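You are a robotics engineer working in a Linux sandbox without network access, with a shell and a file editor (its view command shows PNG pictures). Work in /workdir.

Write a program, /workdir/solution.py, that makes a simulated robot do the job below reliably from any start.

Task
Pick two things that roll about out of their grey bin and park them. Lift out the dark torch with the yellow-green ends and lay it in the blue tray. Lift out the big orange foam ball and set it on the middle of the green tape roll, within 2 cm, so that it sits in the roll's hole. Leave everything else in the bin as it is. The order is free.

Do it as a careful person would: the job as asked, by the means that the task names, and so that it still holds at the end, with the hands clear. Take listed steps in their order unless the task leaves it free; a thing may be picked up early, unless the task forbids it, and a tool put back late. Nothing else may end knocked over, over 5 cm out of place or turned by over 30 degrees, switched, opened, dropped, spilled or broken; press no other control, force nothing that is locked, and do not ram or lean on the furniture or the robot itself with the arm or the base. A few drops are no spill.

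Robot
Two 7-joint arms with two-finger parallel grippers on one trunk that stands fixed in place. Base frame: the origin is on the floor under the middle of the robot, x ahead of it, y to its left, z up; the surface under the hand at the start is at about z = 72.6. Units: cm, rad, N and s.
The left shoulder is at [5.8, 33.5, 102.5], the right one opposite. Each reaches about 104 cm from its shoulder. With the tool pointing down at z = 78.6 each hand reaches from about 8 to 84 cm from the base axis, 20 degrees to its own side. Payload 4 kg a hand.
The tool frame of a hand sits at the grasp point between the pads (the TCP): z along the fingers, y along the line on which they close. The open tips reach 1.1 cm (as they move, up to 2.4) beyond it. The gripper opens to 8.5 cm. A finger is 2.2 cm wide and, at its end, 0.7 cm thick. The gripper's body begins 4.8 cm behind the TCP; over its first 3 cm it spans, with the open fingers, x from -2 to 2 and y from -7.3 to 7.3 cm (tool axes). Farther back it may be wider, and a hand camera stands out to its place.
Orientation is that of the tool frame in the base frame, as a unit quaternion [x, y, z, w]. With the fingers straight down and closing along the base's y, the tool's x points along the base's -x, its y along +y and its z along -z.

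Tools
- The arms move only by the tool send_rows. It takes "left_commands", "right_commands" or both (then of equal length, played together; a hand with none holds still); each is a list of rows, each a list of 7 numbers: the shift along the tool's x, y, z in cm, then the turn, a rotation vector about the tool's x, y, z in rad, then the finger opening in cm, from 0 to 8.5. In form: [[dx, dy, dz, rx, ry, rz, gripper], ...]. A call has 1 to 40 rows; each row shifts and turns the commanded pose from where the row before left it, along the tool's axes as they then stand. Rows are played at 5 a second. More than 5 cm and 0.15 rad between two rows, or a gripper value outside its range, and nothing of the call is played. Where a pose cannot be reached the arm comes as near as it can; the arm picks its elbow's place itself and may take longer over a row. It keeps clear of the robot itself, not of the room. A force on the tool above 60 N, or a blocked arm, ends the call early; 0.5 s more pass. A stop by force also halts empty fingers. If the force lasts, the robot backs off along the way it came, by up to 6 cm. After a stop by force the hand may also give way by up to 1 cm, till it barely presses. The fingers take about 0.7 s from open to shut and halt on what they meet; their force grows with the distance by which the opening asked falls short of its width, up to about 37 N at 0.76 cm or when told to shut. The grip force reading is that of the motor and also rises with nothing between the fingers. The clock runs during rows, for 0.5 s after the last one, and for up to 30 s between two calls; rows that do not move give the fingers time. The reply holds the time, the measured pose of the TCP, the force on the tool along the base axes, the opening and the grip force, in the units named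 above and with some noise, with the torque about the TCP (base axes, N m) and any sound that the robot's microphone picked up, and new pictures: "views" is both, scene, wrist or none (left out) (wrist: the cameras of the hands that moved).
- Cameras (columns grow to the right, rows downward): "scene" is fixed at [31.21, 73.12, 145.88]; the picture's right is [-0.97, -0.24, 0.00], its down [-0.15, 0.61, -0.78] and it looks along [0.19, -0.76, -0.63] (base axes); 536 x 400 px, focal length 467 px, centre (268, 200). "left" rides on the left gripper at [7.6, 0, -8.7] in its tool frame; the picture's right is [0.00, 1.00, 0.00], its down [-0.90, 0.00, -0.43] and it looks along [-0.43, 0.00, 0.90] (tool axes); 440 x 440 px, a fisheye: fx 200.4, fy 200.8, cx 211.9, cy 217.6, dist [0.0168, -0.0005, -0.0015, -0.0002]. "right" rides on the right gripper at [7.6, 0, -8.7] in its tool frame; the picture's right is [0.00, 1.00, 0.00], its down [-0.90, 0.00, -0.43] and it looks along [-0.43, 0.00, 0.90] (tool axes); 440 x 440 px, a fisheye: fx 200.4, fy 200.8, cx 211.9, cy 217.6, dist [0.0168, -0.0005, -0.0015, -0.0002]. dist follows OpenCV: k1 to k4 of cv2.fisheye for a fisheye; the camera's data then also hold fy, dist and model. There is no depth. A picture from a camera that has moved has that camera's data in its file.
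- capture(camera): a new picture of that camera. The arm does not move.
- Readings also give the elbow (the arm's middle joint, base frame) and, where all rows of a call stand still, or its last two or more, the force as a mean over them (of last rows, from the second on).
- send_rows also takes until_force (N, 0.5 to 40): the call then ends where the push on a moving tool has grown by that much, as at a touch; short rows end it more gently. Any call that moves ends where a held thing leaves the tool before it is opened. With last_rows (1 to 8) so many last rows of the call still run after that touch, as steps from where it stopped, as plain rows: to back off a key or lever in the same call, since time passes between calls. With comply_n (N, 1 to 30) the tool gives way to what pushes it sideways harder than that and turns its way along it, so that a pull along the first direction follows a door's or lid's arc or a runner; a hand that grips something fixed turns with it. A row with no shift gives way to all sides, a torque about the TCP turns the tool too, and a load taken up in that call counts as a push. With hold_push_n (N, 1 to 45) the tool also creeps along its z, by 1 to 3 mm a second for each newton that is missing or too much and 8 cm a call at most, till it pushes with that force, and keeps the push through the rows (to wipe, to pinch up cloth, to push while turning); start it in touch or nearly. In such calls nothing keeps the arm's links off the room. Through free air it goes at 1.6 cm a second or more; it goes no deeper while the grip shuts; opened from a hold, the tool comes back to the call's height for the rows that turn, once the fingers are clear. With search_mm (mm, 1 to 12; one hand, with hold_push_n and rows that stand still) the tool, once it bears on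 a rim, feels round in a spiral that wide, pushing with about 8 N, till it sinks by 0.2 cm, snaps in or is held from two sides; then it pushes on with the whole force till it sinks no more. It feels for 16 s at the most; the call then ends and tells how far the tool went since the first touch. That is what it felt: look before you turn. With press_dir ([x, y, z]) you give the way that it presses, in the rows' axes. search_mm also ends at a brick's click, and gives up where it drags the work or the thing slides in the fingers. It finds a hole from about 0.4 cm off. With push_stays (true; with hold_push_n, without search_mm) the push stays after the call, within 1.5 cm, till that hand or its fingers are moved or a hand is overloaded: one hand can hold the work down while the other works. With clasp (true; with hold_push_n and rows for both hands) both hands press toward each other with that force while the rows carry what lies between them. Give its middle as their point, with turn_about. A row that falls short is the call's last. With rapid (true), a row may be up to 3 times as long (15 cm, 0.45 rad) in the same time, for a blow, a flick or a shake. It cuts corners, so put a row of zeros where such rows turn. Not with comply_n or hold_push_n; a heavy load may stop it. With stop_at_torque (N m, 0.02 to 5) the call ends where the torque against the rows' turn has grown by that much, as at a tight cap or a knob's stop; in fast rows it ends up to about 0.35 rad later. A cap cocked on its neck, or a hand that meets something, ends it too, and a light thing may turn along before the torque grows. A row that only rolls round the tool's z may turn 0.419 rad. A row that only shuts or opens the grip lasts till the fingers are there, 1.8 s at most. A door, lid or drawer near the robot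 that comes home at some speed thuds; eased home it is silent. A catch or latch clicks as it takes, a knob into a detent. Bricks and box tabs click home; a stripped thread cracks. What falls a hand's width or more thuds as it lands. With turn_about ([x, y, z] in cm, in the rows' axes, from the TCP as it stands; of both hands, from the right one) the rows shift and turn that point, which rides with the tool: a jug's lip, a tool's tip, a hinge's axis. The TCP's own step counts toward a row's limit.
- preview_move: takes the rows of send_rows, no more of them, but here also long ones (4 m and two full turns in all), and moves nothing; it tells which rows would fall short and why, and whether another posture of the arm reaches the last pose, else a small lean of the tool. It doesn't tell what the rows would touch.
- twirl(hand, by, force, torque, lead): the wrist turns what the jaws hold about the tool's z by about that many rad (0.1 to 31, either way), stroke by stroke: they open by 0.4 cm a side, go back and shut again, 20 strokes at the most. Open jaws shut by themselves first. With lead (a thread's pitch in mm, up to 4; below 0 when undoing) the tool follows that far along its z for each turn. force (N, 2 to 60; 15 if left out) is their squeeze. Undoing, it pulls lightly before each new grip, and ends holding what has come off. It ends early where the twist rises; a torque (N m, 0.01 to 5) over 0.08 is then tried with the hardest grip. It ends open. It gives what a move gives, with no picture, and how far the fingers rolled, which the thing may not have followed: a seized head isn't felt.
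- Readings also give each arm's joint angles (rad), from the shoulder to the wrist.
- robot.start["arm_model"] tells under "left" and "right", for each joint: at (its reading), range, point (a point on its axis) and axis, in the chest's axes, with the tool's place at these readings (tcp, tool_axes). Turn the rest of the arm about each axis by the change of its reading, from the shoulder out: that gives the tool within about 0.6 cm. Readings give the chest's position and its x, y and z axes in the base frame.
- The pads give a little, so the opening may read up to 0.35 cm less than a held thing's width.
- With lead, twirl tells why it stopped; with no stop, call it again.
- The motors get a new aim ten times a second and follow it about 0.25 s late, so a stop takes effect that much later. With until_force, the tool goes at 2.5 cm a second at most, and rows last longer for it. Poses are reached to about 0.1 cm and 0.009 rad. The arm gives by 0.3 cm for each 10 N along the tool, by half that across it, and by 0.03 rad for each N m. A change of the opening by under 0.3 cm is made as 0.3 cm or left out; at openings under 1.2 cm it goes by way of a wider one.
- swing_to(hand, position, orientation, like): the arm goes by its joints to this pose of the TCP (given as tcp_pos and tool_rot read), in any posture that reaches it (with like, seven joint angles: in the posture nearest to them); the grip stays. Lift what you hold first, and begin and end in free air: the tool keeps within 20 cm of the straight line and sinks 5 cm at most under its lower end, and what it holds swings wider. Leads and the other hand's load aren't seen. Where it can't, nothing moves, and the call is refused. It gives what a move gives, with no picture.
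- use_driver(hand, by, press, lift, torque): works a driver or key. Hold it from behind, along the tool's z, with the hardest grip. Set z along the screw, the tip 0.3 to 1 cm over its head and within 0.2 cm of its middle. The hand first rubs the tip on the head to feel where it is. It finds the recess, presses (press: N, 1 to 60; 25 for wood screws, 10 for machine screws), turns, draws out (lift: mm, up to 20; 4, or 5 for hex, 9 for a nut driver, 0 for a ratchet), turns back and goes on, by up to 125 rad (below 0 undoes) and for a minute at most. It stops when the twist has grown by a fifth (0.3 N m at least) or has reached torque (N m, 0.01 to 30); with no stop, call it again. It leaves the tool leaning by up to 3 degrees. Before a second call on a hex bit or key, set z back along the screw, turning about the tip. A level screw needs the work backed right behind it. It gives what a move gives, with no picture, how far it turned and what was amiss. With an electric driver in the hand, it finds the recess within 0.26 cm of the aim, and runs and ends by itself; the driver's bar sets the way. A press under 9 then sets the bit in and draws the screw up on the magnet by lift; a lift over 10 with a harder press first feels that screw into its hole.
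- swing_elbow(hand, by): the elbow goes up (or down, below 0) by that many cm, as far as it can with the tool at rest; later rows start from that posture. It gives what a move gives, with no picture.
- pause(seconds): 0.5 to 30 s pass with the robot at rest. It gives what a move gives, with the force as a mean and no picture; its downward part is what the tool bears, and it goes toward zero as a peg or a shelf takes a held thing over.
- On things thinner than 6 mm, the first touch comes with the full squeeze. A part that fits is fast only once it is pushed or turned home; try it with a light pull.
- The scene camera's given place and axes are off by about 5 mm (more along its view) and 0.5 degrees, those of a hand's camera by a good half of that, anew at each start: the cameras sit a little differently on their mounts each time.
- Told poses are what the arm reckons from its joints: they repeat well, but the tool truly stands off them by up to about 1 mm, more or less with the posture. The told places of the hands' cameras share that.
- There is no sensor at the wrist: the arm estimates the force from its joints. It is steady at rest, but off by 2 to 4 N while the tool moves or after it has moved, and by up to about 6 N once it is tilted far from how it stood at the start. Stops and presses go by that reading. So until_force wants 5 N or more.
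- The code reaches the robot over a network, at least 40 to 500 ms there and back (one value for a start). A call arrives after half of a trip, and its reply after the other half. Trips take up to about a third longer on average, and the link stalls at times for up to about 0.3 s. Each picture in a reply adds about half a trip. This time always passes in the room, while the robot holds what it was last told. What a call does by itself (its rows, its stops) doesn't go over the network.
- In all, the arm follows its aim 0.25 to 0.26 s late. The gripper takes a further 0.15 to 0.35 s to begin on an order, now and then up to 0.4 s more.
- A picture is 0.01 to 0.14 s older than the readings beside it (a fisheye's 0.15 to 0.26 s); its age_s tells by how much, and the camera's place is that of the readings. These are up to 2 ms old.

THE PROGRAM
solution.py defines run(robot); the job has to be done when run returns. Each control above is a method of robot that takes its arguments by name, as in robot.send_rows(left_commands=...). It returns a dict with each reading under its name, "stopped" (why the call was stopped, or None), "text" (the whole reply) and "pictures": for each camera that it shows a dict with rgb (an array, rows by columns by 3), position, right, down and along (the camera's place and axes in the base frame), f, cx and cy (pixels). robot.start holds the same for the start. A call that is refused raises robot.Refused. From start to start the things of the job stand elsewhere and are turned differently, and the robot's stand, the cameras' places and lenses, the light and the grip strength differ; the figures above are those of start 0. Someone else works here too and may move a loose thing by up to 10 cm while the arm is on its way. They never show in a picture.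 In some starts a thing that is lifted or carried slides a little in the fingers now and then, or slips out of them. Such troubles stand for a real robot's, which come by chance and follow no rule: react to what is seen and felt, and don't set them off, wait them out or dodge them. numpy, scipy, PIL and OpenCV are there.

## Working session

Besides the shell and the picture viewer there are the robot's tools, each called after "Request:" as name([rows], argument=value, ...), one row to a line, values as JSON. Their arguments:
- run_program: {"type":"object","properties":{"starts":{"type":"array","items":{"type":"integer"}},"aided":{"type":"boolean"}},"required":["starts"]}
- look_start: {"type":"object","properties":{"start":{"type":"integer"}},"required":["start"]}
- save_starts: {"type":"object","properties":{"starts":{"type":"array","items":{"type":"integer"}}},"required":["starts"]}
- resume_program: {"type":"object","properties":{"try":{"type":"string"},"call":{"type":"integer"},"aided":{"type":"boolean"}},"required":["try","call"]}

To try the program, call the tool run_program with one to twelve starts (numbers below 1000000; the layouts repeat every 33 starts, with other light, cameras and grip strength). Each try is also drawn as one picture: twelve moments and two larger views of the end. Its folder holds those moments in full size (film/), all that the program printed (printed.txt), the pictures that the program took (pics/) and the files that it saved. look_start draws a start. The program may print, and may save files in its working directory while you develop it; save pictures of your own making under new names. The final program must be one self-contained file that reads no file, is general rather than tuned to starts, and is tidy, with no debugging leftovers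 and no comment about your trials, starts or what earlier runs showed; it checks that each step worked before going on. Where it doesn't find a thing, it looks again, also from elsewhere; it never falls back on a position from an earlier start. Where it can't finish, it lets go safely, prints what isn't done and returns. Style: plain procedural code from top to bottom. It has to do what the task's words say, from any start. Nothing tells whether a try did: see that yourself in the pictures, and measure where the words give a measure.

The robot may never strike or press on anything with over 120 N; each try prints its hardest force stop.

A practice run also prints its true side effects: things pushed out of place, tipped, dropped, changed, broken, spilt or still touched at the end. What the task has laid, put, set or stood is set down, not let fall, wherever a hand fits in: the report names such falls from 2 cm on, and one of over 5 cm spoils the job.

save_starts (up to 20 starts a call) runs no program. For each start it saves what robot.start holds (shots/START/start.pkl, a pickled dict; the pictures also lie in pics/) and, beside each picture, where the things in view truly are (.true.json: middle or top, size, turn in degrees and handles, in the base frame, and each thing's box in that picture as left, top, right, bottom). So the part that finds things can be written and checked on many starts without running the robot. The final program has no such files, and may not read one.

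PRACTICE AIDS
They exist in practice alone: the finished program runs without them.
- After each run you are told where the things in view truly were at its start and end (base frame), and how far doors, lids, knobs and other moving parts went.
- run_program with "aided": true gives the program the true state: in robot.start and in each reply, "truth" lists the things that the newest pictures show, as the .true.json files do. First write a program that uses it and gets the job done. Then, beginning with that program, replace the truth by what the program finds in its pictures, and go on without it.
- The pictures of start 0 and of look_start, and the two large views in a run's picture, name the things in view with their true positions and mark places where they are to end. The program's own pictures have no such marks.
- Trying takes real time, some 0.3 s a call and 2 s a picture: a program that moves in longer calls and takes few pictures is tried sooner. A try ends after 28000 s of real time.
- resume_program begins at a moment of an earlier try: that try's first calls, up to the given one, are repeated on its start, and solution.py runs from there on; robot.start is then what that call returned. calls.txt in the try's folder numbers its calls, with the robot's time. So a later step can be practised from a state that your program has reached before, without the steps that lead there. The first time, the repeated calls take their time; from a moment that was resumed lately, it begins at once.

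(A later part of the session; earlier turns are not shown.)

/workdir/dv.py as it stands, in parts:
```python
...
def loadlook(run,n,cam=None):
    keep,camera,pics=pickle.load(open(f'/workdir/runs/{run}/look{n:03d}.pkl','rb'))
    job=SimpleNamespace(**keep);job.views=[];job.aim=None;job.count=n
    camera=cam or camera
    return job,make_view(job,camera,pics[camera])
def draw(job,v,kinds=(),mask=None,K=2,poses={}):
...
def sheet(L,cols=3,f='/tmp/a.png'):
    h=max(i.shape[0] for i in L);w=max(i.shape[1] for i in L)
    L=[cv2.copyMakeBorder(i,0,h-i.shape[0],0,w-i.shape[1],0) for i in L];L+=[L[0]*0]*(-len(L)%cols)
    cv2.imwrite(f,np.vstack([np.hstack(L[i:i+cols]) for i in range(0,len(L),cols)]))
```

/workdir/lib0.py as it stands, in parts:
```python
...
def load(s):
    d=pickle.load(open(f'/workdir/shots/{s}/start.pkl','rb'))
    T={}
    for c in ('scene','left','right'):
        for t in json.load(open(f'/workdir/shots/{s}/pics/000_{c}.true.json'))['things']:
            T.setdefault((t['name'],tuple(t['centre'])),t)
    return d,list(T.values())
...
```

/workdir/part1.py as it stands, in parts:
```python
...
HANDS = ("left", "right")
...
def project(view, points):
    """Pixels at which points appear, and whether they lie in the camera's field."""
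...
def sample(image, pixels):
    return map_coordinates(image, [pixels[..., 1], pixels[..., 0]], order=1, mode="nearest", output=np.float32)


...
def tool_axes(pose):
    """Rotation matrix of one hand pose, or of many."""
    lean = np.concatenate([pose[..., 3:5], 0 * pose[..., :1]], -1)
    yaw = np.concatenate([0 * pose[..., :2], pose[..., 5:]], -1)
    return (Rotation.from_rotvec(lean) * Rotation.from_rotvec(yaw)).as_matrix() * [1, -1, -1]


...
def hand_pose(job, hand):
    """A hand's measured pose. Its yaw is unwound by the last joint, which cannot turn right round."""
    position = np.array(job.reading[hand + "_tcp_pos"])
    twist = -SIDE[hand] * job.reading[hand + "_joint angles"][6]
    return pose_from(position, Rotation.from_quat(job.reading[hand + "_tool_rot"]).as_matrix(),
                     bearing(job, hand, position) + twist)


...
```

```bash
cd /workdir; cat part2.py
```

```text
def wrist_reach(job, hand, pose):
    """Distance from the shoulder to the wrist at one hand pose, or at many."""
    return np.linalg.norm(pose[..., :3] - WRIST_BACK * tool_axes(pose)[..., 2] - job.shoulder[hand], axis=-1)


def backed_off(pose, distance):
    """Hand poses drawn back along the fingers."""
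    shift = tool_axes(pose)[..., 2] * np.asarray(distance)[..., None]
    return np.concatenate([pose[..., :3] - shift, pose[..., 3:]], -1)


def gate(pose):
    """Hand poses drawn back along the fingers up to the safe height."""
    return backed_off(pose, np.maximum(SAFE_Z - pose[..., 2], 0) / -tool_axes(pose)[..., 2, 2])


def upright_at(job, hand, position):
    """A hand pose at a position that leans no more than the arm's reach demands."""
    heading = bearing(job, hand, position)
    for lean in np.arange(0, 0.95, 0.05):
        pose = np.array([*position, lean * np.sin(heading), -lean * np.cos(heading), heading / 2])
        if wrist_reach(job, hand, pose) < 68:
            break
    return pose


def rows_along(start, poses, opening, pace, turn_pace=0.13):
    """Rows that take a hand from start through some poses, easing in and out of each leg."""
    rows = []
    for end in poses:
        change = end - start
        span = max(np.linalg.norm(change[:3]) / pace, (np.linalg.norm(change[3:5]) + abs(change[5])) / turn_pace)
        count = int(np.ceil(span)) + (2 if span > 1 else 1)
        speeds = np.minimum(3, np.minimum(np.arange(1, count + 1), np.arange(count, 0, -1)))
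        stations = start + np.append(0, np.cumsum(speeds))[:, None] / speeds.sum() * change
        axes = tool_axes(stations)
        for i in range(count):
            shift = axes[i].T @ (stations[i + 1, :3] - stations[i, :3])
            turn = Rotation.from_matrix(axes[i].T @ axes[i + 1]).as_rotvec()
            rows.append([*shift.tolist(), *turn.tolist(), opening])
        start = end
    return rows


def send(job, hand, rows, **options):
    """Play rows; False if the robot stopped them or refused them."""
    for first in range(0, len(rows), 40):
        try:
            job.reading = job.robot.send_rows(**{hand + "_commands": rows[first:first + 40]}, **options)
        except job.robot.Refused as refusal:
            print(f"{hand} hand: move refused: {refusal}")
            return False
        dbg_reading(job, hand)  #DBG
        if job.reading["stopped"]:
            return False
    return True


def move(job, hand, poses, pace=3.5, **options):
    """Take a hand through some poses; True if it got to the last."""
    rows = rows_along(hand_pose(job, hand), poses, job.opening[hand], pace)
    played = send(job, hand, rows + [[0.0] * 6 + [job.opening[hand]]], **options)
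    miss = hand_pose(job, hand) - poses[-1]
    dbg("   move", hand, "to", poses[-1], "miss", miss) if np.abs(miss[:3]).max() > 0.15 else 0  #DBG
    return played and np.linalg.norm(miss[:3]) < 0.6 and np.linalg.norm(miss[3:]) < 0.05


def can_follow(job, hand, poses):
    """Ask the robot whether a hand can go through some poses."""
    rows = rows_along(hand_pose(job, hand), poses, job.opening[hand], 8.0, 0.3)
    try:
        text = job.robot.preview_move(**{hand + "_commands": rows[:40]})["text"]
    except job.robot.Refused:
        return False
    dbg("   preview", text) if "short" in text else 0  #DBG
    return "fall short" not in text


def set_fingers(job, hand, *openings):
    job.opening[hand] = float(openings[-1])
    send(job, hand, [[0.0] * 6 + [float(opening)] for opening in (*openings, openings[-1])])


def way_to(job, hand, pose):
    """Poses from where a hand is to a pose in free air: first back along the fingers, if it is low."""
    here = hand_pose(job, hand)
    return [pose] if here[2] > SAFE_Z - 1 else [gate(here), pose]


def travel(job, hand, pose):
    """Go to a pose in free air, by the joints if the straight way is out of the arm's range."""
    way = way_to(job, hand, pose)
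    if can_follow(job, hand, way):
        return move(job, hand, way, 3.0 if job.load else 4.0)
    if len(way) > 1:
        move(job, hand, way[:1], 3.0)
    if hand_pose(job, hand)[2] < SAFE_Z - 3:
        return False
    raised = [hand_pose(job, hand) + [0, 0, 4, 0, 0, 0], pose + [0, 0, 4, 0, 0, 0]]
    move(job, hand, raised[:1])
    try:
        job.reading = job.robot.swing_to(hand=hand, position=raised[1][:3].tolist(),
                                         orientation=Rotation.from_matrix(tool_axes(pose)).as_quat().tolist())
    except job.robot.Refused as refusal:
        dbg("swing refused", refusal)  #DBG
        return False
    dbg("swung", job.reading["stopped"], hand_pose(job, hand), pose)  #DBG
    here = hand_pose(job, hand)
    return move(job, hand, [np.append(pose[:5], here[5] + wrap(pose[5] - here[5]))])


def park(job, hand):
    """Put a hand out to its own side, clear of the work."""
    pose = upright_at(job, hand, np.array([38.0, 55.0 * SIDE[hand], 102.0]))
    if np.linalg.norm(hand_pose(job, hand) - pose) > 1.0:
        travel(job, hand, pose)


# ---------------------------------------------------------------- looking

def look(job, camera):
    """A new view. What the camera's hand holds is measured in it, and then counts as hiding what lies behind."""
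    picture = job.robot.capture(camera=camera)
    view = make_view(job, camera, picture["pictures"][camera])
    dbg_look(job, camera, picture)  #DBG
    if job.load and camera == job.load.hand:
        measure_load(job, view)
        view = hiding(view, job.load.kind, load_pose(job))
    if camera in HANDS:
        job.views = job.views[-1:] + [view]
    return view


def notice(job, view, kind, least_shown=0.3):
    """Look for a thing in a view and remember where it is."""
    pose = detect(job, [view], kind, least_shown)
    dbg_notice(job, kind, pose, view)  #DBG
    if pose is not None:
        job.seen[kind] = pose
    return pose is not None


def look_at(job, hand, spot, height=103.0):
    """A view from over a spot on the table, or from as near to it as this hand comes."""
    across = SIDE[hand] * np.clip(SIDE[hand] * spot[1], -25, 55)
    position = np.array([np.clip(spot[0] - 8, 30, 74), across, height])
    travel(job, hand, upright_at(job, hand, position))
    return look(job, hand)


def find(job, hand, kind):
    """Look for a thing where it was last seen, then with the other cameras, then all over the table."""
    if kind in job.seen and notice(job, look_at(job, hand, job.seen[kind]), kind):
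        return True
    for camera in ("scene", *HANDS):
        if notice(job, look(job, camera), kind) and notice(job, look_at(job, hand, job.seen[kind]), kind):
            return True
    rows = (35, 50) if kind in ("tray", "roll") else (35, 58, 82)
    spots = np.array([[x, y * SIDE[hand]] for x in rows for y in (-25, 0, 25, 50)], float)
    origin = job.seen.get(kind, hand_pose(job, hand))[:2]
    for spot in spots[np.argsort(np.linalg.norm(spots - origin, axis=1))]:
        if job.load and not is_held(job):
            break
        if notice(job, look_at(job, hand, spot, 99.0), kind):
            return True
    return False


def find_bin(job, views):
    """Place the bin from some views."""
    pose = detect(job, views, "bin", 0.2)
    dbg("   bin", pose, getattr(job, "debug", 0))  #DBG
    if pose is not None:
        job.seen["bin"] = pose
    return pose is not None


# ---------------------------------------------------------------- the thing in the hand

def note_load(job, pose):
    """Keep the pose of the held thing in the tool frame; the pads centre it between them."""
    hand = hand_pose(job, job.load.hand)
    job.load.centre = (pose[:3] - hand[:3]) @ tool_axes(hand) * [1, 0, 1]
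    job.load.axis = unit(torch_axis(pose) @ tool_axes(hand) * [1, 0, 1])


def load_pose(job):
    hand = hand_pose(job, job.load.hand)
    axis = tool_axes(hand) @ job.load.axis
    return np.array([*(hand[:3] + tool_axes(hand) @ job.load.centre), np.arctan2(axis[1], axis[0]), np.arcsin(axis[2])])


def load_spheres(job):
    """The held thing in the tool frame."""
    if job.load.kind == "ball":
        return np.array([[*job.load.centre, BALL_R]])
    return np.column_stack([job.load.centre + TORCH_BODY[:, :1] * job.load.axis, TORCH_BODY[:, 1]])


def measure_load(job, view):
    """See how the load now lies in the fingers."""
    hand, expected = job.load.hand, load_pose(job)
    half_width = min(job.reading[hand + "_width"] / 2 + 0.05, BALL_R)
    squashed = dict(view, **{"ball axes": tool_axes(hand_pose(job, hand)) * [BALL_R, half_width, BALL_R]})
    pose, shown, support = fit_outline(job, [squashed], job.load.kind, expected, HELD)
    dbg("   in hand", pose - expected, round(shown, 2), round(support, 2), "pose", pose, dbg_truth(job, job.load.kind))  #DBG
    if shown > 0.2 and support > 0.6 and np.linalg.norm(pose[:3] - expected[:3]) < 5.0:
        note_load(job, pose)


def is_held(job):
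    """Whether the load keeps the fingers apart."""
    hand = job.load.hand
    return 2.8 < job.reading[hand + "_width"] < 5.8 and job.reading[hand + "_finger_force"] > 3.0


# ---------------------------------------------------------------- choosing a hand pose

def bin_gap(job, spheres, from_inside):
    """Gaps between spheres and the bin, for a hand that works inside it or beside it."""
    sign = -1 if from_inside else 1
    points = spheres[..., :3]
    beside_wall = sign * wall_distance(points, job.seen["bin"], BIN)
    beside_rim = sign * (np.abs(flat_offset(points, job.seen["bin"])) - BIN.rim).max(-1)
    over_rim = np.hypot(np.maximum(beside_rim, 0), points[..., 2] - BIN.top)
    return np.where(points[..., 2] > BIN.top, over_rim, beside_wall) - spheres[..., 3]


def tray_gap(job, spheres):
    beside = wall_distance(spheres[..., :3], job.seen["tray"], TRAY)
    return np.hypot(beside, np.maximum(spheres[..., 2] - TRAY.top, 0)) - spheres[..., 3]


def roll_gap(job, spheres):
    beside = np.linalg.norm(spheres[..., :2] - job.seen["roll"][:2], axis=-1) - ROLL_R
    return np.hypot(np.maximum(beside, 0), np.maximum(spheres[..., 2] - ROLL_TOP, 0)) - spheres[..., 3]


def clutter_view(job, view, kind):
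    """A view with a mask of the loose things other than the one in question: what is coloured, white or black."""
    value = view["value"]
    around = cv2.medianBlur(np.clip(value * 160, 0, 255).astype(np.uint8), 51) / 160
    mask = ((view["saturation"] > 0.26) & (value > 0.2)) | (value > 1.3 * around + 0.05) | (value < 0.55 * around)
    own = silhouette(view, thing_spheres(kind, job.seen[kind]), 0.6) if kind in GOAL else \
        cv2.dilate(view["masks"][kind].astype(np.uint8), np.ones((9, 9)))
    mask &= (own | cv2.dilate(view["hidden"], np.ones((7, 7)))) == 0
    return dict(view, masks={"clutter": cv2.morphologyEx(mask.astype(np.uint8), cv2.MORPH_OPEN, np.ones((3, 3)))})


def clutter_risk(job, spheres, floor, kind):
    """How deep spheres go into the room that loose things may fill, judged from the last two views."""
    lowness = np.clip(1 - (spheres[..., 2] - spheres[..., 3] - floor) / CLUTTER_HEIGHT, 0, 1)
    low = spheres[lowness > 0]
    gap = np.full(len(low), -np.inf)
    for view in job.views:
        pixels, clear = in_sight(job, view, low[:, :3], kind)
        cm_per_pixel = np.linalg.norm(low[:, :3] - view["position"], axis=1) / view["f"]
        apart = sample(edge_distance(clutter_view(job, view, kind), "clutter"), pixels) * cm_per_pixel - low[:, 3]
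        gap = np.where(clear, np.maximum(gap, apart), gap)
    risk = np.zeros(lowness.shape)
    risk[lowness > 0] = np.where(np.isfinite(gap), np.clip(0.8 - gap, 0, 2.5), 0)
    return (risk * lowness).max(-1)


def shortfall(gap, least, ample):
    """Cost of a gap: none if it is ample, one at the least that will do, and ruled out below that."""
    return np.where(gap < least, np.inf, (np.maximum(ample - gap, 0) / (ample - least)) ** 2)


def rate_poses(job, hand, poses, costs, kind, opening):
    """Add to the costs of hand poses at a thing for strain on the arm and for want of room round the hand."""
    twist = np.abs(poses[:, 5] - bearing(job, hand, poses))
    reach = np.array([wrist_reach(job, hand, poses), wrist_reach(job, hand, gate(poses))])
    costs = (costs + 1.5 * np.linalg.norm(poses[:, 3:5], axis=1) ** 2 + 0.15 * twist ** 2 + shortfall(2.4 - twist, 0, 0.3)
             + shortfall(71.5 - reach.max(0), 0, 4) + shortfall(reach.min(0) - 26, 0, 5))
    if job.aim is not None:
        costs += 0.4 * np.tanh(4 * np.linalg.norm(poses[:, 3:] - job.aim[3:], axis=1))

    target, gripped = job.seen[kind], GRIPPED[job.load.kind if job.load else kind]
    floor, inside = ground(job, target), wall_distance(target[:3], job.seen["bin"], BIN) < 0
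    tips = np.vstack([finger_spheres(width)[:4] for width in (gripped, (gripped + opening) / 2, opening)])
    body = np.vstack([tips, hand_spheres(opening)])

    def room_costs(placed):
        costs = shortfall((placed[..., 2] - placed[..., 3]).min(1) - floor, 0.2, 1.0)
        costs += shortfall(bin_gap(job, placed, inside).min(1), 0.2, 1.0)
        for obstacle, gap in (("tray", tray_gap), ("roll", roll_gap)):
            if obstacle in job.seen and not inside:
                costs += shortfall(gap(job, placed).min(1), 0.2, 1.2)
        return costs

    costs += room_costs(to_base(poses, tips))
    keep = np.argsort(costs)[:np.clip(np.isfinite(costs).sum(), 1, 5000)]
    poses, placed = poses[keep], to_base(poses[keep], body)
    costs = costs[keep] + room_costs(placed[:, len(tips):]) + 2.5 * clutter_risk(job, placed, floor, kind)
    if kind == "torch":
        torch, palm = thing_spheres(kind, target), placed[:, body[:, 2] < -4.5, None]
        apart = np.linalg.norm(palm[..., :3] - torch[:, :3], axis=-1) - palm[..., 3] - torch[:, 3]
        costs += shortfall(apart.min((1, 2)), 0.4, 1.2)
    if job.load:
        placed = np.concatenate([placed, to_base(poses, load_spheres(job))], 1)
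    backward = np.append(-tool_axes(poses)[:, :, 2], np.zeros((len(poses), 1)), 1)[:, None]
    gaps = np.min([bin_gap(job, placed + back * backward, inside).min(1) for back in (2, 4, 6.5, 9.5, 13)], 0)
    return poses, costs + 2 * shortfall(gaps, 0.5, 2.5 if inside else 3.5)


def best_pose(job, hand, poses, costs, kind, openings):
    """The cheapest of some hand poses at a thing that the arm reaches along the fingers, or None.

    A narrower opening is tried where a wider one leaves little room; the one chosen is kept in job.room.
    """
    choices = []
    for extra, opening in enumerate(openings):
        rated, ratings = rate_poses(job, hand, poses, costs + extra, kind, opening)
        choices += [(cost, opening, pose) for cost, pose in zip(ratings, rated) if np.isfinite(cost)]
        if ratings.min(initial=np.inf) < 2.5:
            break
    choices.sort(key=lambda choice: choice[0])
    for _ in range(8):
        if choices:
            cost, job.room, pose = choices[0]
            dbg("   plan", kind, pose, "cost %.2f opening %.1f reach %.1f" % (cost, job.room, wrist_reach(job, hand, pose)))  #DBG
            if can_follow(job, hand, way_to(job, hand, gate(pose)) + [pose]):
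                return pose
            choices = [choice for choice in choices if np.linalg.norm(choice[2][3:] - pose[3:]) > 0.22]
    return None


def attitudes(job, hand, point):
    """Leans and yaws for a hand at a round thing."""
    leans = grid_of(np.arange(-0.96, 1, 0.08), np.arange(-0.96, 1, 0.08))
    leans = leans[np.linalg.norm(leans, axis=1) < 0.97]
    yaws = bearing(job, hand, point) + np.arange(-2.25, 2.3, 0.25)
    return np.array([[0, 0, 0, *lean, yaw] for lean in leans for yaw in yaws])


def ball_grasps(job, hand):
    """Hand poses that take the ball just under its middle, and their costs."""
    ball = job.seen["ball"]
    low = attitudes(job, hand, ball) + [*ball[:2], ball[2] - 0.5, 0, 0, 0]
    back = np.repeat([0.6, 1.1, 1.6], len(low))
    return backed_off(np.tile(low, (3, 1)), back), (back - 0.4) ** 2


def torch_grasps(job, hand):
    """Hand poses that take the torch by its barrel, and their costs.

    Its balance point lies beside the button, so it is taken there only if the button is seen clear of the pads.
    """
    torch, button = job.seen["torch"], button_direction(job, job.views[-1])
    end, roll, pitch, back, along = grid_of([0, np.pi], np.linspace(-0.77, 0.77, 23), np.linspace(-0.8, 0.8, 17),
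                                            [0.6, 0.9, 1.2, 1.6], [BALANCE_AT, BEHIND_BUTTON_AT]).T
    turns = Rotation.from_euler("XYZ", np.column_stack([roll, pitch, end]))
    axes = (Rotation.from_euler("ZY", [torch[3], -torch[4]]) * turns).as_matrix() * [1, -1, -1]
    slant = 1.1 * (1 / np.cos(pitch) - 1)  # a slanted pad reaches this much farther along the barrel
    positions = torch[:3] + (along - slant)[:, None] * torch_axis(torch) - back[:, None] * axes[..., 2]
    costs = pitch ** 2 + 2 * (back - 0.6 - 0.4 * min(job.bumps, 2)) ** 2 + 0.6 * (BALANCE_AT - along)
    safe = (along == BEHIND_BUTTON_AT) | (button is not None and np.abs(axes[..., 1] @ button) < 0.48)
    return pose_from(positions, axes, bearing(job, hand, torch))[safe], costs[safe]


def plan_grasp(job, hand, kind):
    """The hand pose at which to shut the fingers. They open less each time they have met something on the way."""
    poses, costs = (ball_grasps if kind == "ball" else torch_grasps)(job, hand)
    return best_pose(job, hand, poses, costs, kind, OPENINGS[kind][min(job.bumps, 2):])


def plan_release(job, hand, goal):
    """The hand pose at which the load rests on the roll's hole or on the tray's floor."""
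    target = job.seen[goal]
    if goal == "roll":
        poses = attitudes(job, hand, target)
        poses[:, :3] = [*target[:2], SEAT_Z] - tool_axes(poses) @ job.load.centre
        return best_pose(job, hand, poses, np.zeros(len(poses)), goal, OPENINGS["ball"])
    shifts = [-2.0, 0.0, 2.0]
    yaw, roll, x, y = grid_of(target[3] + np.arange(0, 2 * np.pi, np.pi / 18), np.arange(-0.6, 0.61, 0.15), shifts, shifts).T
    sideways = np.array([0, -np.sign(job.load.axis[0]), 0])
    torch_in_tool = np.column_stack([job.load.axis, sideways, np.cross(job.load.axis, sideways)])
    lying = Rotation.from_euler("ZYX", np.column_stack([yaw, np.full_like(yaw, -TORCH_PITCH), roll])).as_matrix()
    axes = lying @ torch_in_tool.T
    middles = np.column_stack([target[0] + x, target[1] + y, np.full_like(x, TRAY.low + TORCH_RISE)])
    poses = pose_from(middles - axes @ job.load.centre, axes, bearing(job, hand, target))
    torch = to_base(poses, load_spheres(job))
    room = (-wall_distance(torch[..., :3], target, TRAY) - torch[..., 3]).min(1)
    costs = shortfall(room, 0.7, 3.2) + 0.06 * (x ** 2 + y ** 2) + 0.6 * np.sin(yaw - target[3]) ** 2
    return best_pose(job, hand, poses, costs, goal, OPENINGS["torch"])


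# ---------------------------------------------------------------- picking up and setting down

def has_moved(kind, before, after, limit):
    turn = 0.0 if kind in ("ball", "roll") else abs(np.sin(after[3] - before[3]))
    return np.linalg.norm(after[:3] - before[:3]) > limit or turn > 0.12 * limit


def close_in(job, hand, kind, plan):
    """Bring a hand to just short of its planned pose at a thing, watching the thing and the load on the way.

    Returns the pose that is left to go to, or None.
    """
    job.aim, hard_to_see = None, False
    for _ in range(10):
        pose = job.aim = plan(job, hand, kind)
        if pose is None:
            return None
        if not job.load and job.opening[hand] != job.room:
            set_fingers(job, hand, job.room)
        before, grip = job.seen[kind], load_spheres(job) if job.load else np.zeros((1, 4))
        miss = hand_pose(job, hand) - gate(pose)
        at_gate = np.linalg.norm(miss[:3]) < 3.0 and np.linalg.norm(miss[3:]) < 0.2
        if at_gate:
            arrived = move(job, hand, [gate(pose), backed_off(pose, STAND_OFF[kind])], 2.0, until_force=12)
        else:
            arrived = travel(job, hand, gate(pose))
        if job.load and not is_held(job):
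            return None
        if not notice(job, look(job, hand), kind, 0.15) and not hard_to_see:
            if not find(job, hand, kind):
                return None
            hard_to_see = not has_moved(kind, before, job.seen[kind], 1.0)
            continue
        slide = (load_spheres(job) if job.load else grip)[:, :3] - grip[:, :3]
        if at_gate and arrived and not has_moved(kind, before, job.seen[kind], 1.5) and np.abs(slide).max() < 0.8:
            return pose + [*(job.seen[kind][:3] - before[:3] - tool_axes(pose) @ slide.mean(0)), 0, 0, 0]
    return None


def pick(job, hand, kind):
    """Grasp a thing and lift it to the safe height; True if it is then in the hand."""
    pose = close_in(job, hand, kind, plan_grasp)
    if pose is None:
        job.failed[hand] += 1
        return False
    expected = job.seen[kind]
    move(job, hand, [backed_off(pose, STAND_OFF[kind]), pose], 1.0, until_force=10)
    if np.linalg.norm(hand_pose(job, hand)[:3] - pose[:3]) > 0.6:
        print(f"The hand met something on its way down to the {kind}.")
        job.bumps += 1
        return False
    if notice(job, look(job, hand), kind, 0.15) and has_moved(kind, expected, job.seen[kind], 1.3):
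        print(f"The {kind} is no longer between the fingers.")
        return False
    set_fingers(job, hand, *np.linspace(job.room, SHUT[kind], 5)[1:])
    job.load = SimpleNamespace(hand=hand, kind=kind, taken_at=pose, room=job.room)
    note_load(job, job.seen[kind])
    inside = wall_distance(expected[:3], job.seen["bin"], BIN) < 0
    clear = pose + [0, 0, 4.5, 0, 0, 0] if inside else backed_off(pose, 4.5)
    for way, pace in (([clear], 1.0), ([gate(pose)], 2.5)):
        if is_held(job):
            look(job, hand)
            move(job, hand, way, pace)
    if is_held(job):
        look(job, hand)
    return is_held(job)


def lower(job, hand, pose, overshoot):
    """Lower the load slowly to a hand pose, and on by the overshoot unless it touches first."""
    way = [backed_off(pose, 4.0), backed_off(pose, 0.8), pose - [0, 0, overshoot, 0, 0, 0]]
    move(job, hand, way, 0.4, until_force=6)


def set_down(job, hand, kind):
    """Carry the load to its goal, lower it and let go; True if that was done."""
    goal = GOAL[kind]
    for _ in range(4):
        pose = close_in(job, hand, goal, plan_release)
        if pose is None:
            job.failed[hand] += is_held(job)
            return False
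        expected = job.seen[goal]
        lower(job, hand, pose, 0.8 if kind == "torch" else 0.15)
        dbg("   touch at", hand_pose(job, hand)[2] - pose[2])  #DBG
        if not is_held(job):
            return False
        if not (notice(job, look(job, hand), goal, 0.15) and has_moved(goal, expected, job.seen[goal], 1.5)):
            job.seen[goal] = expected
        if is_at_goal(job, kind, load_pose(job), 0.9):
            release(job, hand)
            return True
        move(job, hand, [gate(hand_pose(job, hand))], 2.0)
    return False


def release(job, hand):
    """Open the fingers slowly and draw the hand back."""
    kind, width = job.load.kind, job.reading[hand + "_width"]
    job.seen[kind], job.load = load_pose(job), None
    set_fingers(job, hand, *np.linspace(min(width + 0.3, job.room), job.room, 4))
    here = hand_pose(job, hand)
    move(job, hand, [backed_off(here, 5.0)], 1.2)
    move(job, hand, [gate(here)])


def free_hand(job, hand):
    """Put a load that cannot be parked back where it was taken, and forget one that has slipped out."""
    if is_held(job):
        pose, job.room = job.load.taken_at, job.load.room
        travel(job, hand, gate(pose))
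        move(job, hand, [backed_off(pose, 4.5)], 2.0, until_force=8)
        lower(job, hand, pose, 0.2)
    if is_held(job):
        release(job, hand)
        return
    print(f"The {job.load.kind} is not in the fingers.")
    job.seen[job.load.kind], job.load = load_pose(job), None
    move(job, hand, [gate(hand_pose(job, hand))])


def is_at_goal(job, kind, pose, leeway):
    """Whether a pose of the ball is on the roll's hole, or one of the torch on the tray's floor."""
    target = job.seen[GOAL[kind]]
    if kind == "ball":
        return np.linalg.norm(pose[:2] - target[:2]) < leeway and pose[2] < SEAT_Z + leeway
    inside = wall_distance(thing_spheres(kind, pose)[:, :3], target, TRAY) < -1.0
    return inside.all() and pose[2] < TRAY.low + TORCH_RISE + leeway


def shows_roll_wall(job, view):
    """Whether the roll's green wall shows where the roll was last seen, as it does beside a seated ball."""
    roll = job.seen["roll"]
    eye = view["position"] - roll[:3]
    turn = np.arctan2(eye[1], eye[0]) + np.linspace(-0.8, 0.8, 15)
    wall = roll[:3] + np.column_stack([ROLL_R * np.cos(turn), ROLL_R * np.sin(turn), np.full(15, -1.0)])
    pixels, clear = in_sight(job, view, wall, "roll")
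    green = (view["hue"] > 75) & (view["hue"] < 180) & (view["saturation"] > 0.17)
    return (clear & (sample(green.astype(np.uint8), pixels) > 0.5)).sum() >= max(4, clear.sum() / 2)


def is_parked(job, hand, kind):
    """Look whether a thing rests at its goal. A goal that does not show is forgotten, to be searched for anew."""
    goal = GOAL[kind]
    for ahead, aside in ((4, 18), (4, -18), (-12, 12)) if kind == "ball" else ((2, 0), (4, 14), (4, -14)):
        view = look_at(job, hand, job.seen[goal][:2] + [ahead, aside * SIDE[hand]], SAFE_Z + 1)
        if notice(job, view, kind):
            view = hiding(view, kind, job.seen[kind])
            if goal == "roll" and shows_roll_wall(job, view) or notice(job, view, goal):
                return is_at_goal(job, kind, job.seen[kind], 1.3)
    del job.seen[goal]
    return False


def choose_hand(job, kind):
    """The hand nearest to a thing and its goal, unless it has failed to reach them; the other one makes way."""
    places = [job.seen.get(name, job.seen["bin"])[:3] for name in (kind, GOAL[kind])]
    hand, other = sorted(HANDS, key=lambda hand: np.linalg.norm(job.shoulder[hand] - places, axis=1).sum()
                         + 100 * (job.failed[hand] // 2))
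    park(job, other)
    return hand


def do_step(job, kind):
    """Move one thing to its goal, starting afresh from wherever it lies if something goes wrong."""
    job.failed, job.bumps, missing = {hand: 0 for hand in HANDS}, 0, 0
    for _ in range(8):
        hand = choose_hand(job, kind)
        if not ((GOAL[kind] in job.seen or find(job, hand, GOAL[kind])) and find(job, hand, kind)):
            job.failed[hand] += 2
            missing += 1
            if missing == 2:
                print(f"The {kind} or its {GOAL[kind]} is nowhere to be seen.")
                return False
            continue
        find_bin(job, job.first_views + job.views[-1:])
        if is_at_goal(job, kind, job.seen[kind], 1.3) or pick(job, hand, kind) and set_down(job, hand, kind):
            if is_parked(job, hand, kind):
                return True
        dbg("attempt failed")  #DBG
        if job.load:
            free_hand(job, hand)
        if job.bumps == 4:
            break
    return False


def survey(job):
    """Set up the cameras and place the bin and the things from the first pictures; False if there is no bin."""
    pictures = job.reading["pictures"]
    job.white = {camera: table_colour(picture) for camera, picture in pictures.items()}
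    job.mount = {hand: mount_error(job, hand, pictures[hand]) for hand in HANDS}
    views = {camera: make_view(job, camera, picture) for camera, picture in pictures.items()}
    job.first_views = [views[hand] for hand in HANDS]
    dbg_look(job, None, job.reading)  #DBG
    if not find_bin(job, job.first_views):
        job.first_views = [look_at(job, hand, np.array([65.0, 22.0 * SIDE[hand]]), 110.0) for hand in HANDS]
        if not find_bin(job, job.first_views):
            return False
    for kind, cameras in (("tray", HANDS), ("torch", HANDS), ("roll", HANDS[::-1]), ("ball", HANDS[::-1])):
        any(notice(job, views[camera], kind) for camera in (*cameras, "scene"))
    return True


def run(robot):
    job = SimpleNamespace(robot=robot, reading=robot.start, seen={}, views=[], load=None, aim=None)
    job.shoulder = {hand: np.array(robot.start["chest position"]) + [6.0, 33.0 * SIDE[hand], 0.0] for hand in HANDS}
    job.opening = {hand: 8.5 for hand in HANDS}
    if not survey(job):
        print("Not done: the grey bin was not found, so neither the torch nor the ball was moved.")
        return

    done = {kind: do_step(job, kind) for kind in GOAL}
    if done["torch"] and not is_parked(job, choose_hand(job, "torch"), "torch"):
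        done["torch"] = do_step(job, "torch")

    for hand in HANDS:
        park(job, hand)
    for kind, where in WHERE.items():
        print(f"Done: the {kind} is {where}." if done[kind] else f"Not done: the {kind} is not {where}.")
```

```bash
cd /workdir; cat tcal.py; cat dv.py; cat dbg.py; ls runs/015_start142 | head -20; ls shots | wc -l; ls runs | wc -l; cat runs/015_start142/printed.txt
```

```text
from tvis import *
def mount_error(job, hand, picture):
    pose = hand_pose(job, hand); axes=tool_axes(pose)
    half = job.reading[hand + "_width"] / 2
    edges = [([-1.1, 0, -2.2], [-1.1, 0, 0.5], [-1, -1, 0]), ([-0.6, 0, 1.1], [0.6, 0, 1.1], [0, -1, 1]),
             ([1.1, 0.15, 1.1], [1.1, 0.5, 1.1], [1, 0, 1])]
    pairs = np.array([[(point + gap * np.array(out) + [0, half, 0]) * [1, side, 1] for gap in (-0.07, 0.07)]
                      for start, end, out in edges for point in np.linspace(start, end, 6) for side in (-1, 1)])
    light = np.log(cv2.GaussianBlur(picture["rgb"].max(-1).astype(np.float32), (0, 0), 0.7) + 25)
    best = np.zeros(3)
    for step in (0.12, 0.03):
        steps = np.arange(-9, 10) * step
        shifts = best + np.stack(np.meshgrid(steps, steps, steps), -1).reshape(-1, 3)
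        seen = sample(light, project(picture, pose[:3] + (pairs - shifts[:, None, None]) @ axes.T)[0])
        contrast = np.tanh(1.5*(seen[..., 1] - seen[..., 0])).mean(1)
        best = shifts[contrast.argmax()]
    return best,contrast.max()
E=[];S=[]
for s in range(23):
    d,T=load(s);job=mkjob(d);N={t['name']:t for t in T}
    job.seen['bin']=np.array([*(np.array(N['torch']['centre'][:2])+[5.3,-17]),84.5,0,0])
    for c,k,n in (('left','tray','sorting tray'),('right','roll','insulating tape')):
        p=dict(d['pictures'][c]);sh,con=mount_error(job,c,p);S.append(sh)
        q0=detect(job,[make_view(job,c,p)],k)
        p['position']=p['position']+tool_axes(hand_pose(job,c))@sh
        q1=detect(job,[make_view(job,c,p)],k)
        if q0 is not None and q1 is not None:
            E.append([*(q0[:2]-N[n]['centre'][:2]),*(q1[:2]-N[n]['centre'][:2])])
            if s<8 or con<.35: print(s,c,sh,round(con,2),np.array(E[-1]))
E=np.array(E);print(np.mean(S,0),np.std(S,0),np.abs(S).max(0));print(E.mean(0),E.std(0),np.abs(E).max(0))
import sys,pickle,importlib
import solution as S
from solution import *
def loadlook(run,n,cam=None):
    keep,camera,pics=pickle.load(open(f'/workdir/runs/{run}/look{n:03d}.pkl','rb'))
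    job=SimpleNamespace(**keep);job.views=[];job.aim=None;job.count=n
    camera=cam or camera
    return job,make_view(job,camera,pics[camera])
def draw(job,v,kinds=(),mask=None,K=2,poses={}):
    im=v['rgb'][...,::-1].copy()
    im=cv2.resize(im,None,fx=K,fy=K,interpolation=cv2.INTER_CUBIC)
    def cont(m,col):
        cs,_=cv2.findContours(cv2.resize(m.astype(np.uint8),None,fx=K,fy=K,interpolation=cv2.INTER_NEAREST),cv2.RETR_LIST,cv2.CHAIN_APPROX_NONE);cv2.drawContours(im,cs,-1,col,1)
    cont(v['hidden'],(255,0,255))
    if mask: cont(v['masks'][mask],(255,255,0))
    for k in kinds:
        q=poses.get(k,load_pose(job) if job.load and job.load.kind==k else job.seen.get(k))
        if q is None: continue
        px,ok=in_sight(job,v,outline(k,q,v),k)
        for p,o in zip(px,ok): cv2.circle(im,tuple(((p+.5)*K).astype(int)),2,(0,255,0) if o else (0,0,255),-1)
    return im
def sheet(L,cols=3,f='/tmp/a.png'):
    h=max(i.shape[0] for i in L);w=max(i.shape[1] for i in L)
    L=[cv2.copyMakeBorder(i,0,h-i.shape[0],0,w-i.shape[1],0) for i in L];L+=[L[0]*0]*(-len(L)%cols)
    cv2.imwrite(f,np.vstack([np.hstack(L[i:i+cols]) for i in range(0,len(L),cols)]))


import pickle
np.set_printoptions(precision=2, suppress=True, linewidth=200)
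NAMES = {"ball": "big foam ball", "torch": "torch", "roll": "insulating tape", "tray": "sorting tray"}
def dbg(*a):
    with open("log.txt", "a") as f:
        print(*a, file=f)
def dbg_reading(job, hand):
    r = job.reading
    extra = [l for l in r["text"].split("\n") if not l.startswith(("left_", "right_", "t:", "chest")) and "joints allow" not in l]
    dbg("t%.0f" % r["t"], hand[0], hand_pose(job, hand), "F", r[hand + "_force"], "w", r[hand + "_width"], r[hand + "_finger_force"], *extra)
def dbg_look(job, camera, reply):
    job.count = getattr(job, "count", -1) + 1
    job.truth = {t["name"]: t for t in reply.get("truth", [])}
    keep = {k: v for k, v in vars(job).items() if k in ("seen", "white", "mount", "shoulder", "load", "opening", "truth")}
    keep["reading"] = {k: v for k, v in job.reading.items() if k not in ("pictures", "truth")}
    pickle.dump((keep, camera, reply["pictures"]), open("look%03d.pkl" % job.count, "wb"))
def dbg_truth(job, kind):
    t = job.truth.get(NAMES[kind])
    return "truth %s %s" % (t["centre"], t["yaw"]) if t else ""
def dbg_notice(job, kind, pose, view):
    dbg("   #%d" % job.count, view["camera"], kind, pose, job.debug if pose is not None else "", dbg_truth(job, kind))
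calls.txt
film
film.png
log.txt
look000.pkl
look001.pkl
look002.pkl
look003.pkl
look004.pkl
look005.pkl
look006.pkl
look007.pkl
look008.pkl
look009.pkl
look010.pkl
look011.pkl
look012.pkl
look013.pkl
look014.pkl
look015.pkl
23
79
The torch is not in the fingers.
The torch is not in the fingers.
Done: the torch is in the blue tray.
Not done: the ball is not in the hole of the green tape roll.
```

```bash
cd /workdir; cat > tm.py <<'EOF'
import glob,pickle,numpy as np
from dv import *
np.set_printoptions(precision=2,suppress=True)
for r in sorted(glob.glob('runs/*/look000.pkl')):
    run=r.split('/')[1]
    keep,camera,pics=pickle.load(open(r,'rb'))
    if 'mount' in keep: print(run,keep['mount']['left'],keep['mount']['right'])
EOF
python3 tm.py; cat > t.py <<'EOF'
from dv import *
job,v=loadlook('015_start142',0,'left')
job2,v2=loadlook('015_start142',0,'right')
sheet([draw(job,v),draw(job2,v2)],2)
EOF
python3 t.py
```

```text
004_start9 [0.06 0.27 0.29] [0.06 0.15 0.36]
005_start0 [-0.36 -0.48  0.18] [ 0.03  0.21 -0.07]
005_start1 [-0.12  0.21  0.27] [-0.12  0.18  0.32]
007_start1 [-0.12  0.21  0.27] [-0.12  0.18  0.32]
007_start2 [-0.06  0.18  0.  ] [0.63 0.51 0.02]
007_start3 [-0.15 -0.39 -0.09] [-0.06  0.27  0.11]
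007_start4 [ 0.3  -0.06 -0.25] [0.   0.06 0.09]
007_start5 [ 0.21  0.03 -0.07] [-0.3   0.    0.36]
007_start6 [-0.03  0.15  0.63] [-0.03  0.36  0.2 ]
008_start10 [ 0.03 -0.33 -0.25] [0.18 0.27 0.07]
008_start11 [ 0.24 -0.09 -0.11] [0.   0.3  0.41]
008_start12 [-0.03  0.24 -0.14] [-0.15 -0.15  0.77]
008_start13 [ 0.36 -0.39  0.22] [0.15 0.27 0.09]
008_start14 [ 0.33  0.27 -0.11] [ 0.06 -0.03  0.45]
008_start7 [-0.3   0.   -0.54] [-0.09 -0.3   0.2 ]
008_start8 [0.15 0.03 0.02] [ 0.06  0.   -0.04]
008_start9 [0.06 0.27 0.29] [0.06 0.15 0.36]
009_start12 [-0.03  0.24 -0.14] [-0.15 -0.15  0.77]
009_start15 [-0.09  0.09  0.63] [-0.15 -0.03 -0.07]
009_start16 [-0.27 -0.3  -0.14] [-0.09  0.12  0.14]
009_start17 [ 0.36 -0.03 -0.09] [-0.12 -0.12  0.27]
009_start18 [0.15 0.21 0.02] [ 0.06  0.   -0.04]
010_start18 [0.15 0.21 0.02] [ 0.06  0.   -0.04]
010_start19 [-0.3  -0.39  0.61] [ 0.21  0.21 -0.09]
010_start20 [0.06 0.12 0.43] [0.12 0.06 0.18]
010_start21 [0.06 0.06 0.11] [-0.03  0.12  0.04]
010_start22 [ 0.12 -0.03 -0.02] [-0.24  0.27  0.29]
011_start33 [ 0.15 -0.3  -0.07] [-0.18  0.15  0.02]
011_start35 [-0.54  0.03  0.18] [-0.18  0.09  0.38]
011_start37 [-0.12  0.3   0.02] [ 0.09 -0.27  0.02]
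011_start39 [0.27 0.42 0.2 ] [-0.57  0.24  0.45]
011_start41 [ 0.09  0.36 -0.2 ] [-0.09 -0.03  0.14]
011_start42 [-0.21  0.12  0.  ] [ 0.39  0.18 -0.11]
011_start43 [ 0.   -0.18  0.49] [-0.06 -0.06  0.45]
011_start45 [-0.21 -0.03  0.54] [-0.03 -0.09  0.11]
011_start47 [0.   0.09 0.  ] [ 0.03 -0.12  0.56]
011_start49 [-0.24 -0.24  0.49] [ 0.24  0.12 -0.34]
011_start51 [0.03 0.15 0.04] [0.   0.   0.07]
011_start55 [-0.03 -0.03  0.27] [-0.51 -0.09  0.36]
012_start66 [-0.06  0.03  0.49] [-0.27 -0.21  0.41]
012_start68 [-0.12  0.18  0.14] [ 0.15 -0.12 -0.34]
012_start70 [ 0.15 -0.06 -0.14] [ 0.39 -0.09  0.07]
012_start72 [ 0.24 -0.06 -0.02] [-0.33  0.06  0.34]
012_start74 [-0.09 -0.12  0.11] [ 0.06  0.12 -0.02]
012_start75 [ 0.42  0.09 -0.16] [-0.09 -0.09  0.09]
012_start76 [0.3  0.24 0.02] [ 0.21 -0.03  0.11]
012_start78 [0.   0.06 0.09] [0.42 0.   0.02]
012_start80 [0.27 0.39 0.14] [-0.39 -0.06  0.58]
012_start82 [-0.03  0.09  0.36] [ 0.03 -0.39  0.18]
012_start84 [-0.21 -0.27  0.14] [ 0.27  0.15 -0.11]
012_start88 [-0.27 -0.03  0.54] [ 0.   -0.06  0.  ]
013_start100 [ 0.03  0.18 -0.11] [ 0.36 -0.09 -0.07]
013_start102 [-0.09 -0.06  0.25] [0.3  0.   0.27]
013_start104 [-0.36  0.12  0.16] [-0.33 -0.09  0.14]
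013_start106 [-0.15  0.39  0.07] [-0.24  0.06  0.63]
013_start110 [-0.15  0.24  0.27] [-0.21  0.12  0.09]
013_start112 [-0.45 -0.12  0.47] [0.12 0.3  0.25]
013_start114 [-0.06  0.27  0.09] [ 0.36 -0.06  0.29]
013_start116 [ 0.15  0.21 -0.14] [ 0.36  0.03 -0.11]
013_start118 [ 0.09 -0.3  -0.22] [0.03 0.33 0.43]
013_start119 [-0.09 -0.06  0.61] [ 0.39 -0.09 -0.18]
014_start100 [ 0.03  0.18 -0.11] [ 0.36 -0.09 -0.07]
014_start110 [-0.15  0.24  0.27] [-0.21  0.12  0.09]
014_start112 [-0.45 -0.12  0.47] [0.12 0.3  0.25]
014_start114 [-0.06  0.27  0.09] [ 0.36 -0.06  0.29]
014_start116 [ 0.15  0.21 -0.14] [ 0.36  0.03 -0.11]
014_start119 [-0.09 -0.06  0.61] [ 0.39 -0.09 -0.18]
015_start110 [-0.15  0.24  0.27] [-0.21  0.12  0.09]
015_start112 [-0.45 -0.12  0.47] [0.12 0.3  0.25]
015_start116 [ 0.15  0.21 -0.14] [ 0.36  0.03 -0.11]
015_start119 [-0.09 -0.06  0.61] [ 0.39 -0.09 -0.18]
015_start132 [-0.03  0.03  0.14] [ 0.09 -0.18  0.  ]
015_start134 [ 0.06 -0.15 -0.41] [-0.24 -0.06 -0.04]
015_start136 [-0.33 -0.24  0.22] [ 0.33 -0.21  0.04]
015_start138 [-0.3  -0.09  0.2 ] [-0.21 -0.15  0.18]
015_start140 [0.24 0.3  0.04] [ 0.18  0.18 -0.02]
015_start142 [ 1.17 -0.51 -1.01] [ 0.09 -0.3   0.  ]
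```

View /tmp/a.png

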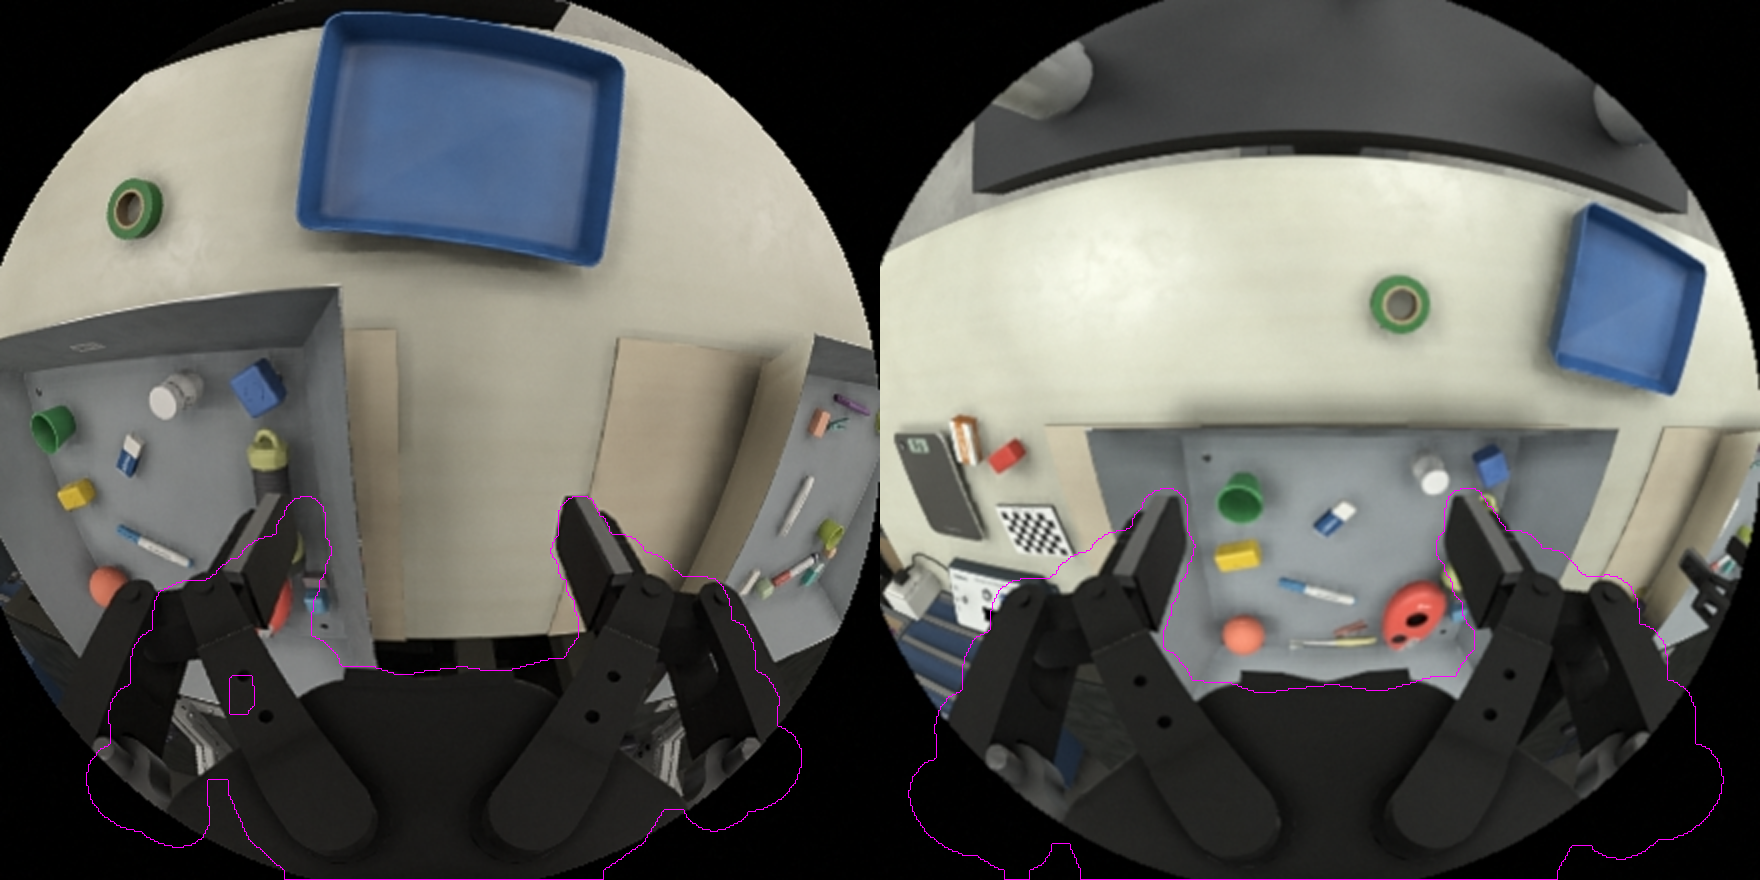

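```bash
cd /workdir; cat > tm2.py <<'EOF'
import glob,pickle,numpy as np,os
from dv import *
from multiprocessing import Pool
np.set_printoptions(precision=2,suppress=True,linewidth=200)
def me(job,hand,picture,pics,lam):
    pose, half = hand_pose(job, hand), job.reading[hand + "_width"] / 2
    edges = [([-1.1, 0, -2.2], [-1.1, 0, 0.5], [-1, -1, 0]), ([-0.6, 0, 1.1], [0.6, 0, 1.1], [0, -1, 1]),
             ([1.1, 0.15, 1.1], [1.1, 0.5, 1.1], [1, 0, 1])]
    pairs = np.array([[(point + gap * np.array(outward) + [0, half, 0]) * [1, side, 1] for gap in (-0.07, 0.07)]
                      for start, end, outward in edges for point in np.linspace(start, end, 6) for side in (-1, 1)])
    lights = [np.log(cv2.GaussianBlur(p["rgb"].max(-1).astype(np.float32), (0, 0), 0.7) + 25) for p in pics]
    best = np.zeros(3)
    for step in (0.12, 0.03):
        steps = np.arange(-9, 10) * step
        shifts = best + np.stack(np.meshgrid(steps, steps, steps), -1).reshape(-1, 3)
        pixels, _ = project(picture, pose[:3] + (pairs - shifts[:, None, None]) @ tool_axes(pose).T)
        contrast = np.mean([np.tanh(1.5 * np.diff(sample(light, pixels))).mean((1, 2)) for light in lights],0)
        i=(contrast-lam*(shifts**2).sum(1)).argmax()
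        best = shifts[i]
    return np.append(best,contrast[i])
def f(r):
    run=r.split('/')[1];out=[]
    keep,camera,pics=pickle.load(open(r,'rb'))
    if 'mount' not in keep: return []
    job=SimpleNamespace(**keep)
    for hand in HANDS:
        L=[pics[hand]]
        for g in sorted(glob.glob(f'runs/{run}/look*.pkl'))[1:]:
            k,c,p=pickle.load(open(g,'rb'))
            if c==hand and k['reading'][hand+'_width']>8.4 and len(L)<3: L.append(p[hand])
        out.append((run,hand,len(L),me(job,hand,L[0],L[:1],0),me(job,hand,L[0],L[:1],0.08),me(job,hand,L[0],L[1:2] or L,0.08),me(job,hand,L[0],L,0.08)))
    return out
seen=set();R=[]
for r in sorted(glob.glob('runs/*/look000.pkl')):
    s=r.split('start')[1].split('/')[0]
    if s not in seen: seen.add(s);R.append(r)
res=sum(Pool(os.cpu_count()).map(f,R),[])
pickle.dump(res,open('/tmp/res.pkl','wb'))
for x in res:
    if np.abs(x[3][:3]-x[6][:3]).max()>0.16 or min(a[3] for a in x[3:])<0.45: print(*x)
for i in range(3,7):
    A=np.array([x[i] for x in res]);print(A.mean(0),A.std(0),A.min(0),A.max(0))
EOF
nproc; time python3 tm2.py
```

```text
2
007_start5 left 2 [ 0.21  0.03 -0.09  0.64] [ 0.21  0.03 -0.09  0.64] [0.45 0.03 0.09 0.67] [0.42 0.03 0.09 0.63]
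008_start10 left 2 [ 0.03 -0.33 -0.33  0.43] [ 0.   -0.33 -0.3   0.43] [ 0.15 -0.3  -0.21  0.58] [ 0.15 -0.33 -0.21  0.5 ]
008_start7 left 2 [-0.3   0.   -0.72  0.6 ] [-0.12  0.   -0.57  0.59] [-0.09  0.03 -0.57  0.69] [-0.12  0.   -0.57  0.63]
009_start16 left 2 [-0.27 -0.3  -0.18  0.41] [-0.27 -0.3  -0.18  0.41] [-0.09 -0.27 -0.03  0.67] [-0.06 -0.27 -0.03  0.53]
011_start35 left 2 [-0.54  0.03  0.24  0.62] [-0.54  0.03  0.21  0.62] [-0.3   0.06  0.33  0.68] [-0.33  0.03  0.33  0.62]
015_start142 left 2 [ 1.17 -0.51 -1.35  0.49] [0.21 0.06 0.09 0.47] [ 0.21  0.06 -0.03  0.56] [0.21 0.06 0.03 0.51]
[0.01 0.02 0.16 0.64] [0.25 0.2  0.35 0.06] [-0.57 -0.51 -1.35  0.41] [1.17 0.51 1.02 0.74]
[0.01 0.03 0.17 0.64] [0.22 0.2  0.31 0.06] [-0.57 -0.48 -0.57  0.41] [0.63 0.51 0.96 0.74]
[0.01 0.03 0.2  0.72] [0.22 0.2  0.31 0.08] [-0.6  -0.42 -0.57  0.5 ] [0.6  0.51 1.05 0.85]
[0.01 0.03 0.19 0.67] [0.22 0.2  0.31 0.06] [-0.57 -0.45 -0.57  0.5 ] [0.6  0.51 1.02 0.79]
real	1m0.022s
user	1m44.505s
sys	0m5.683s
```

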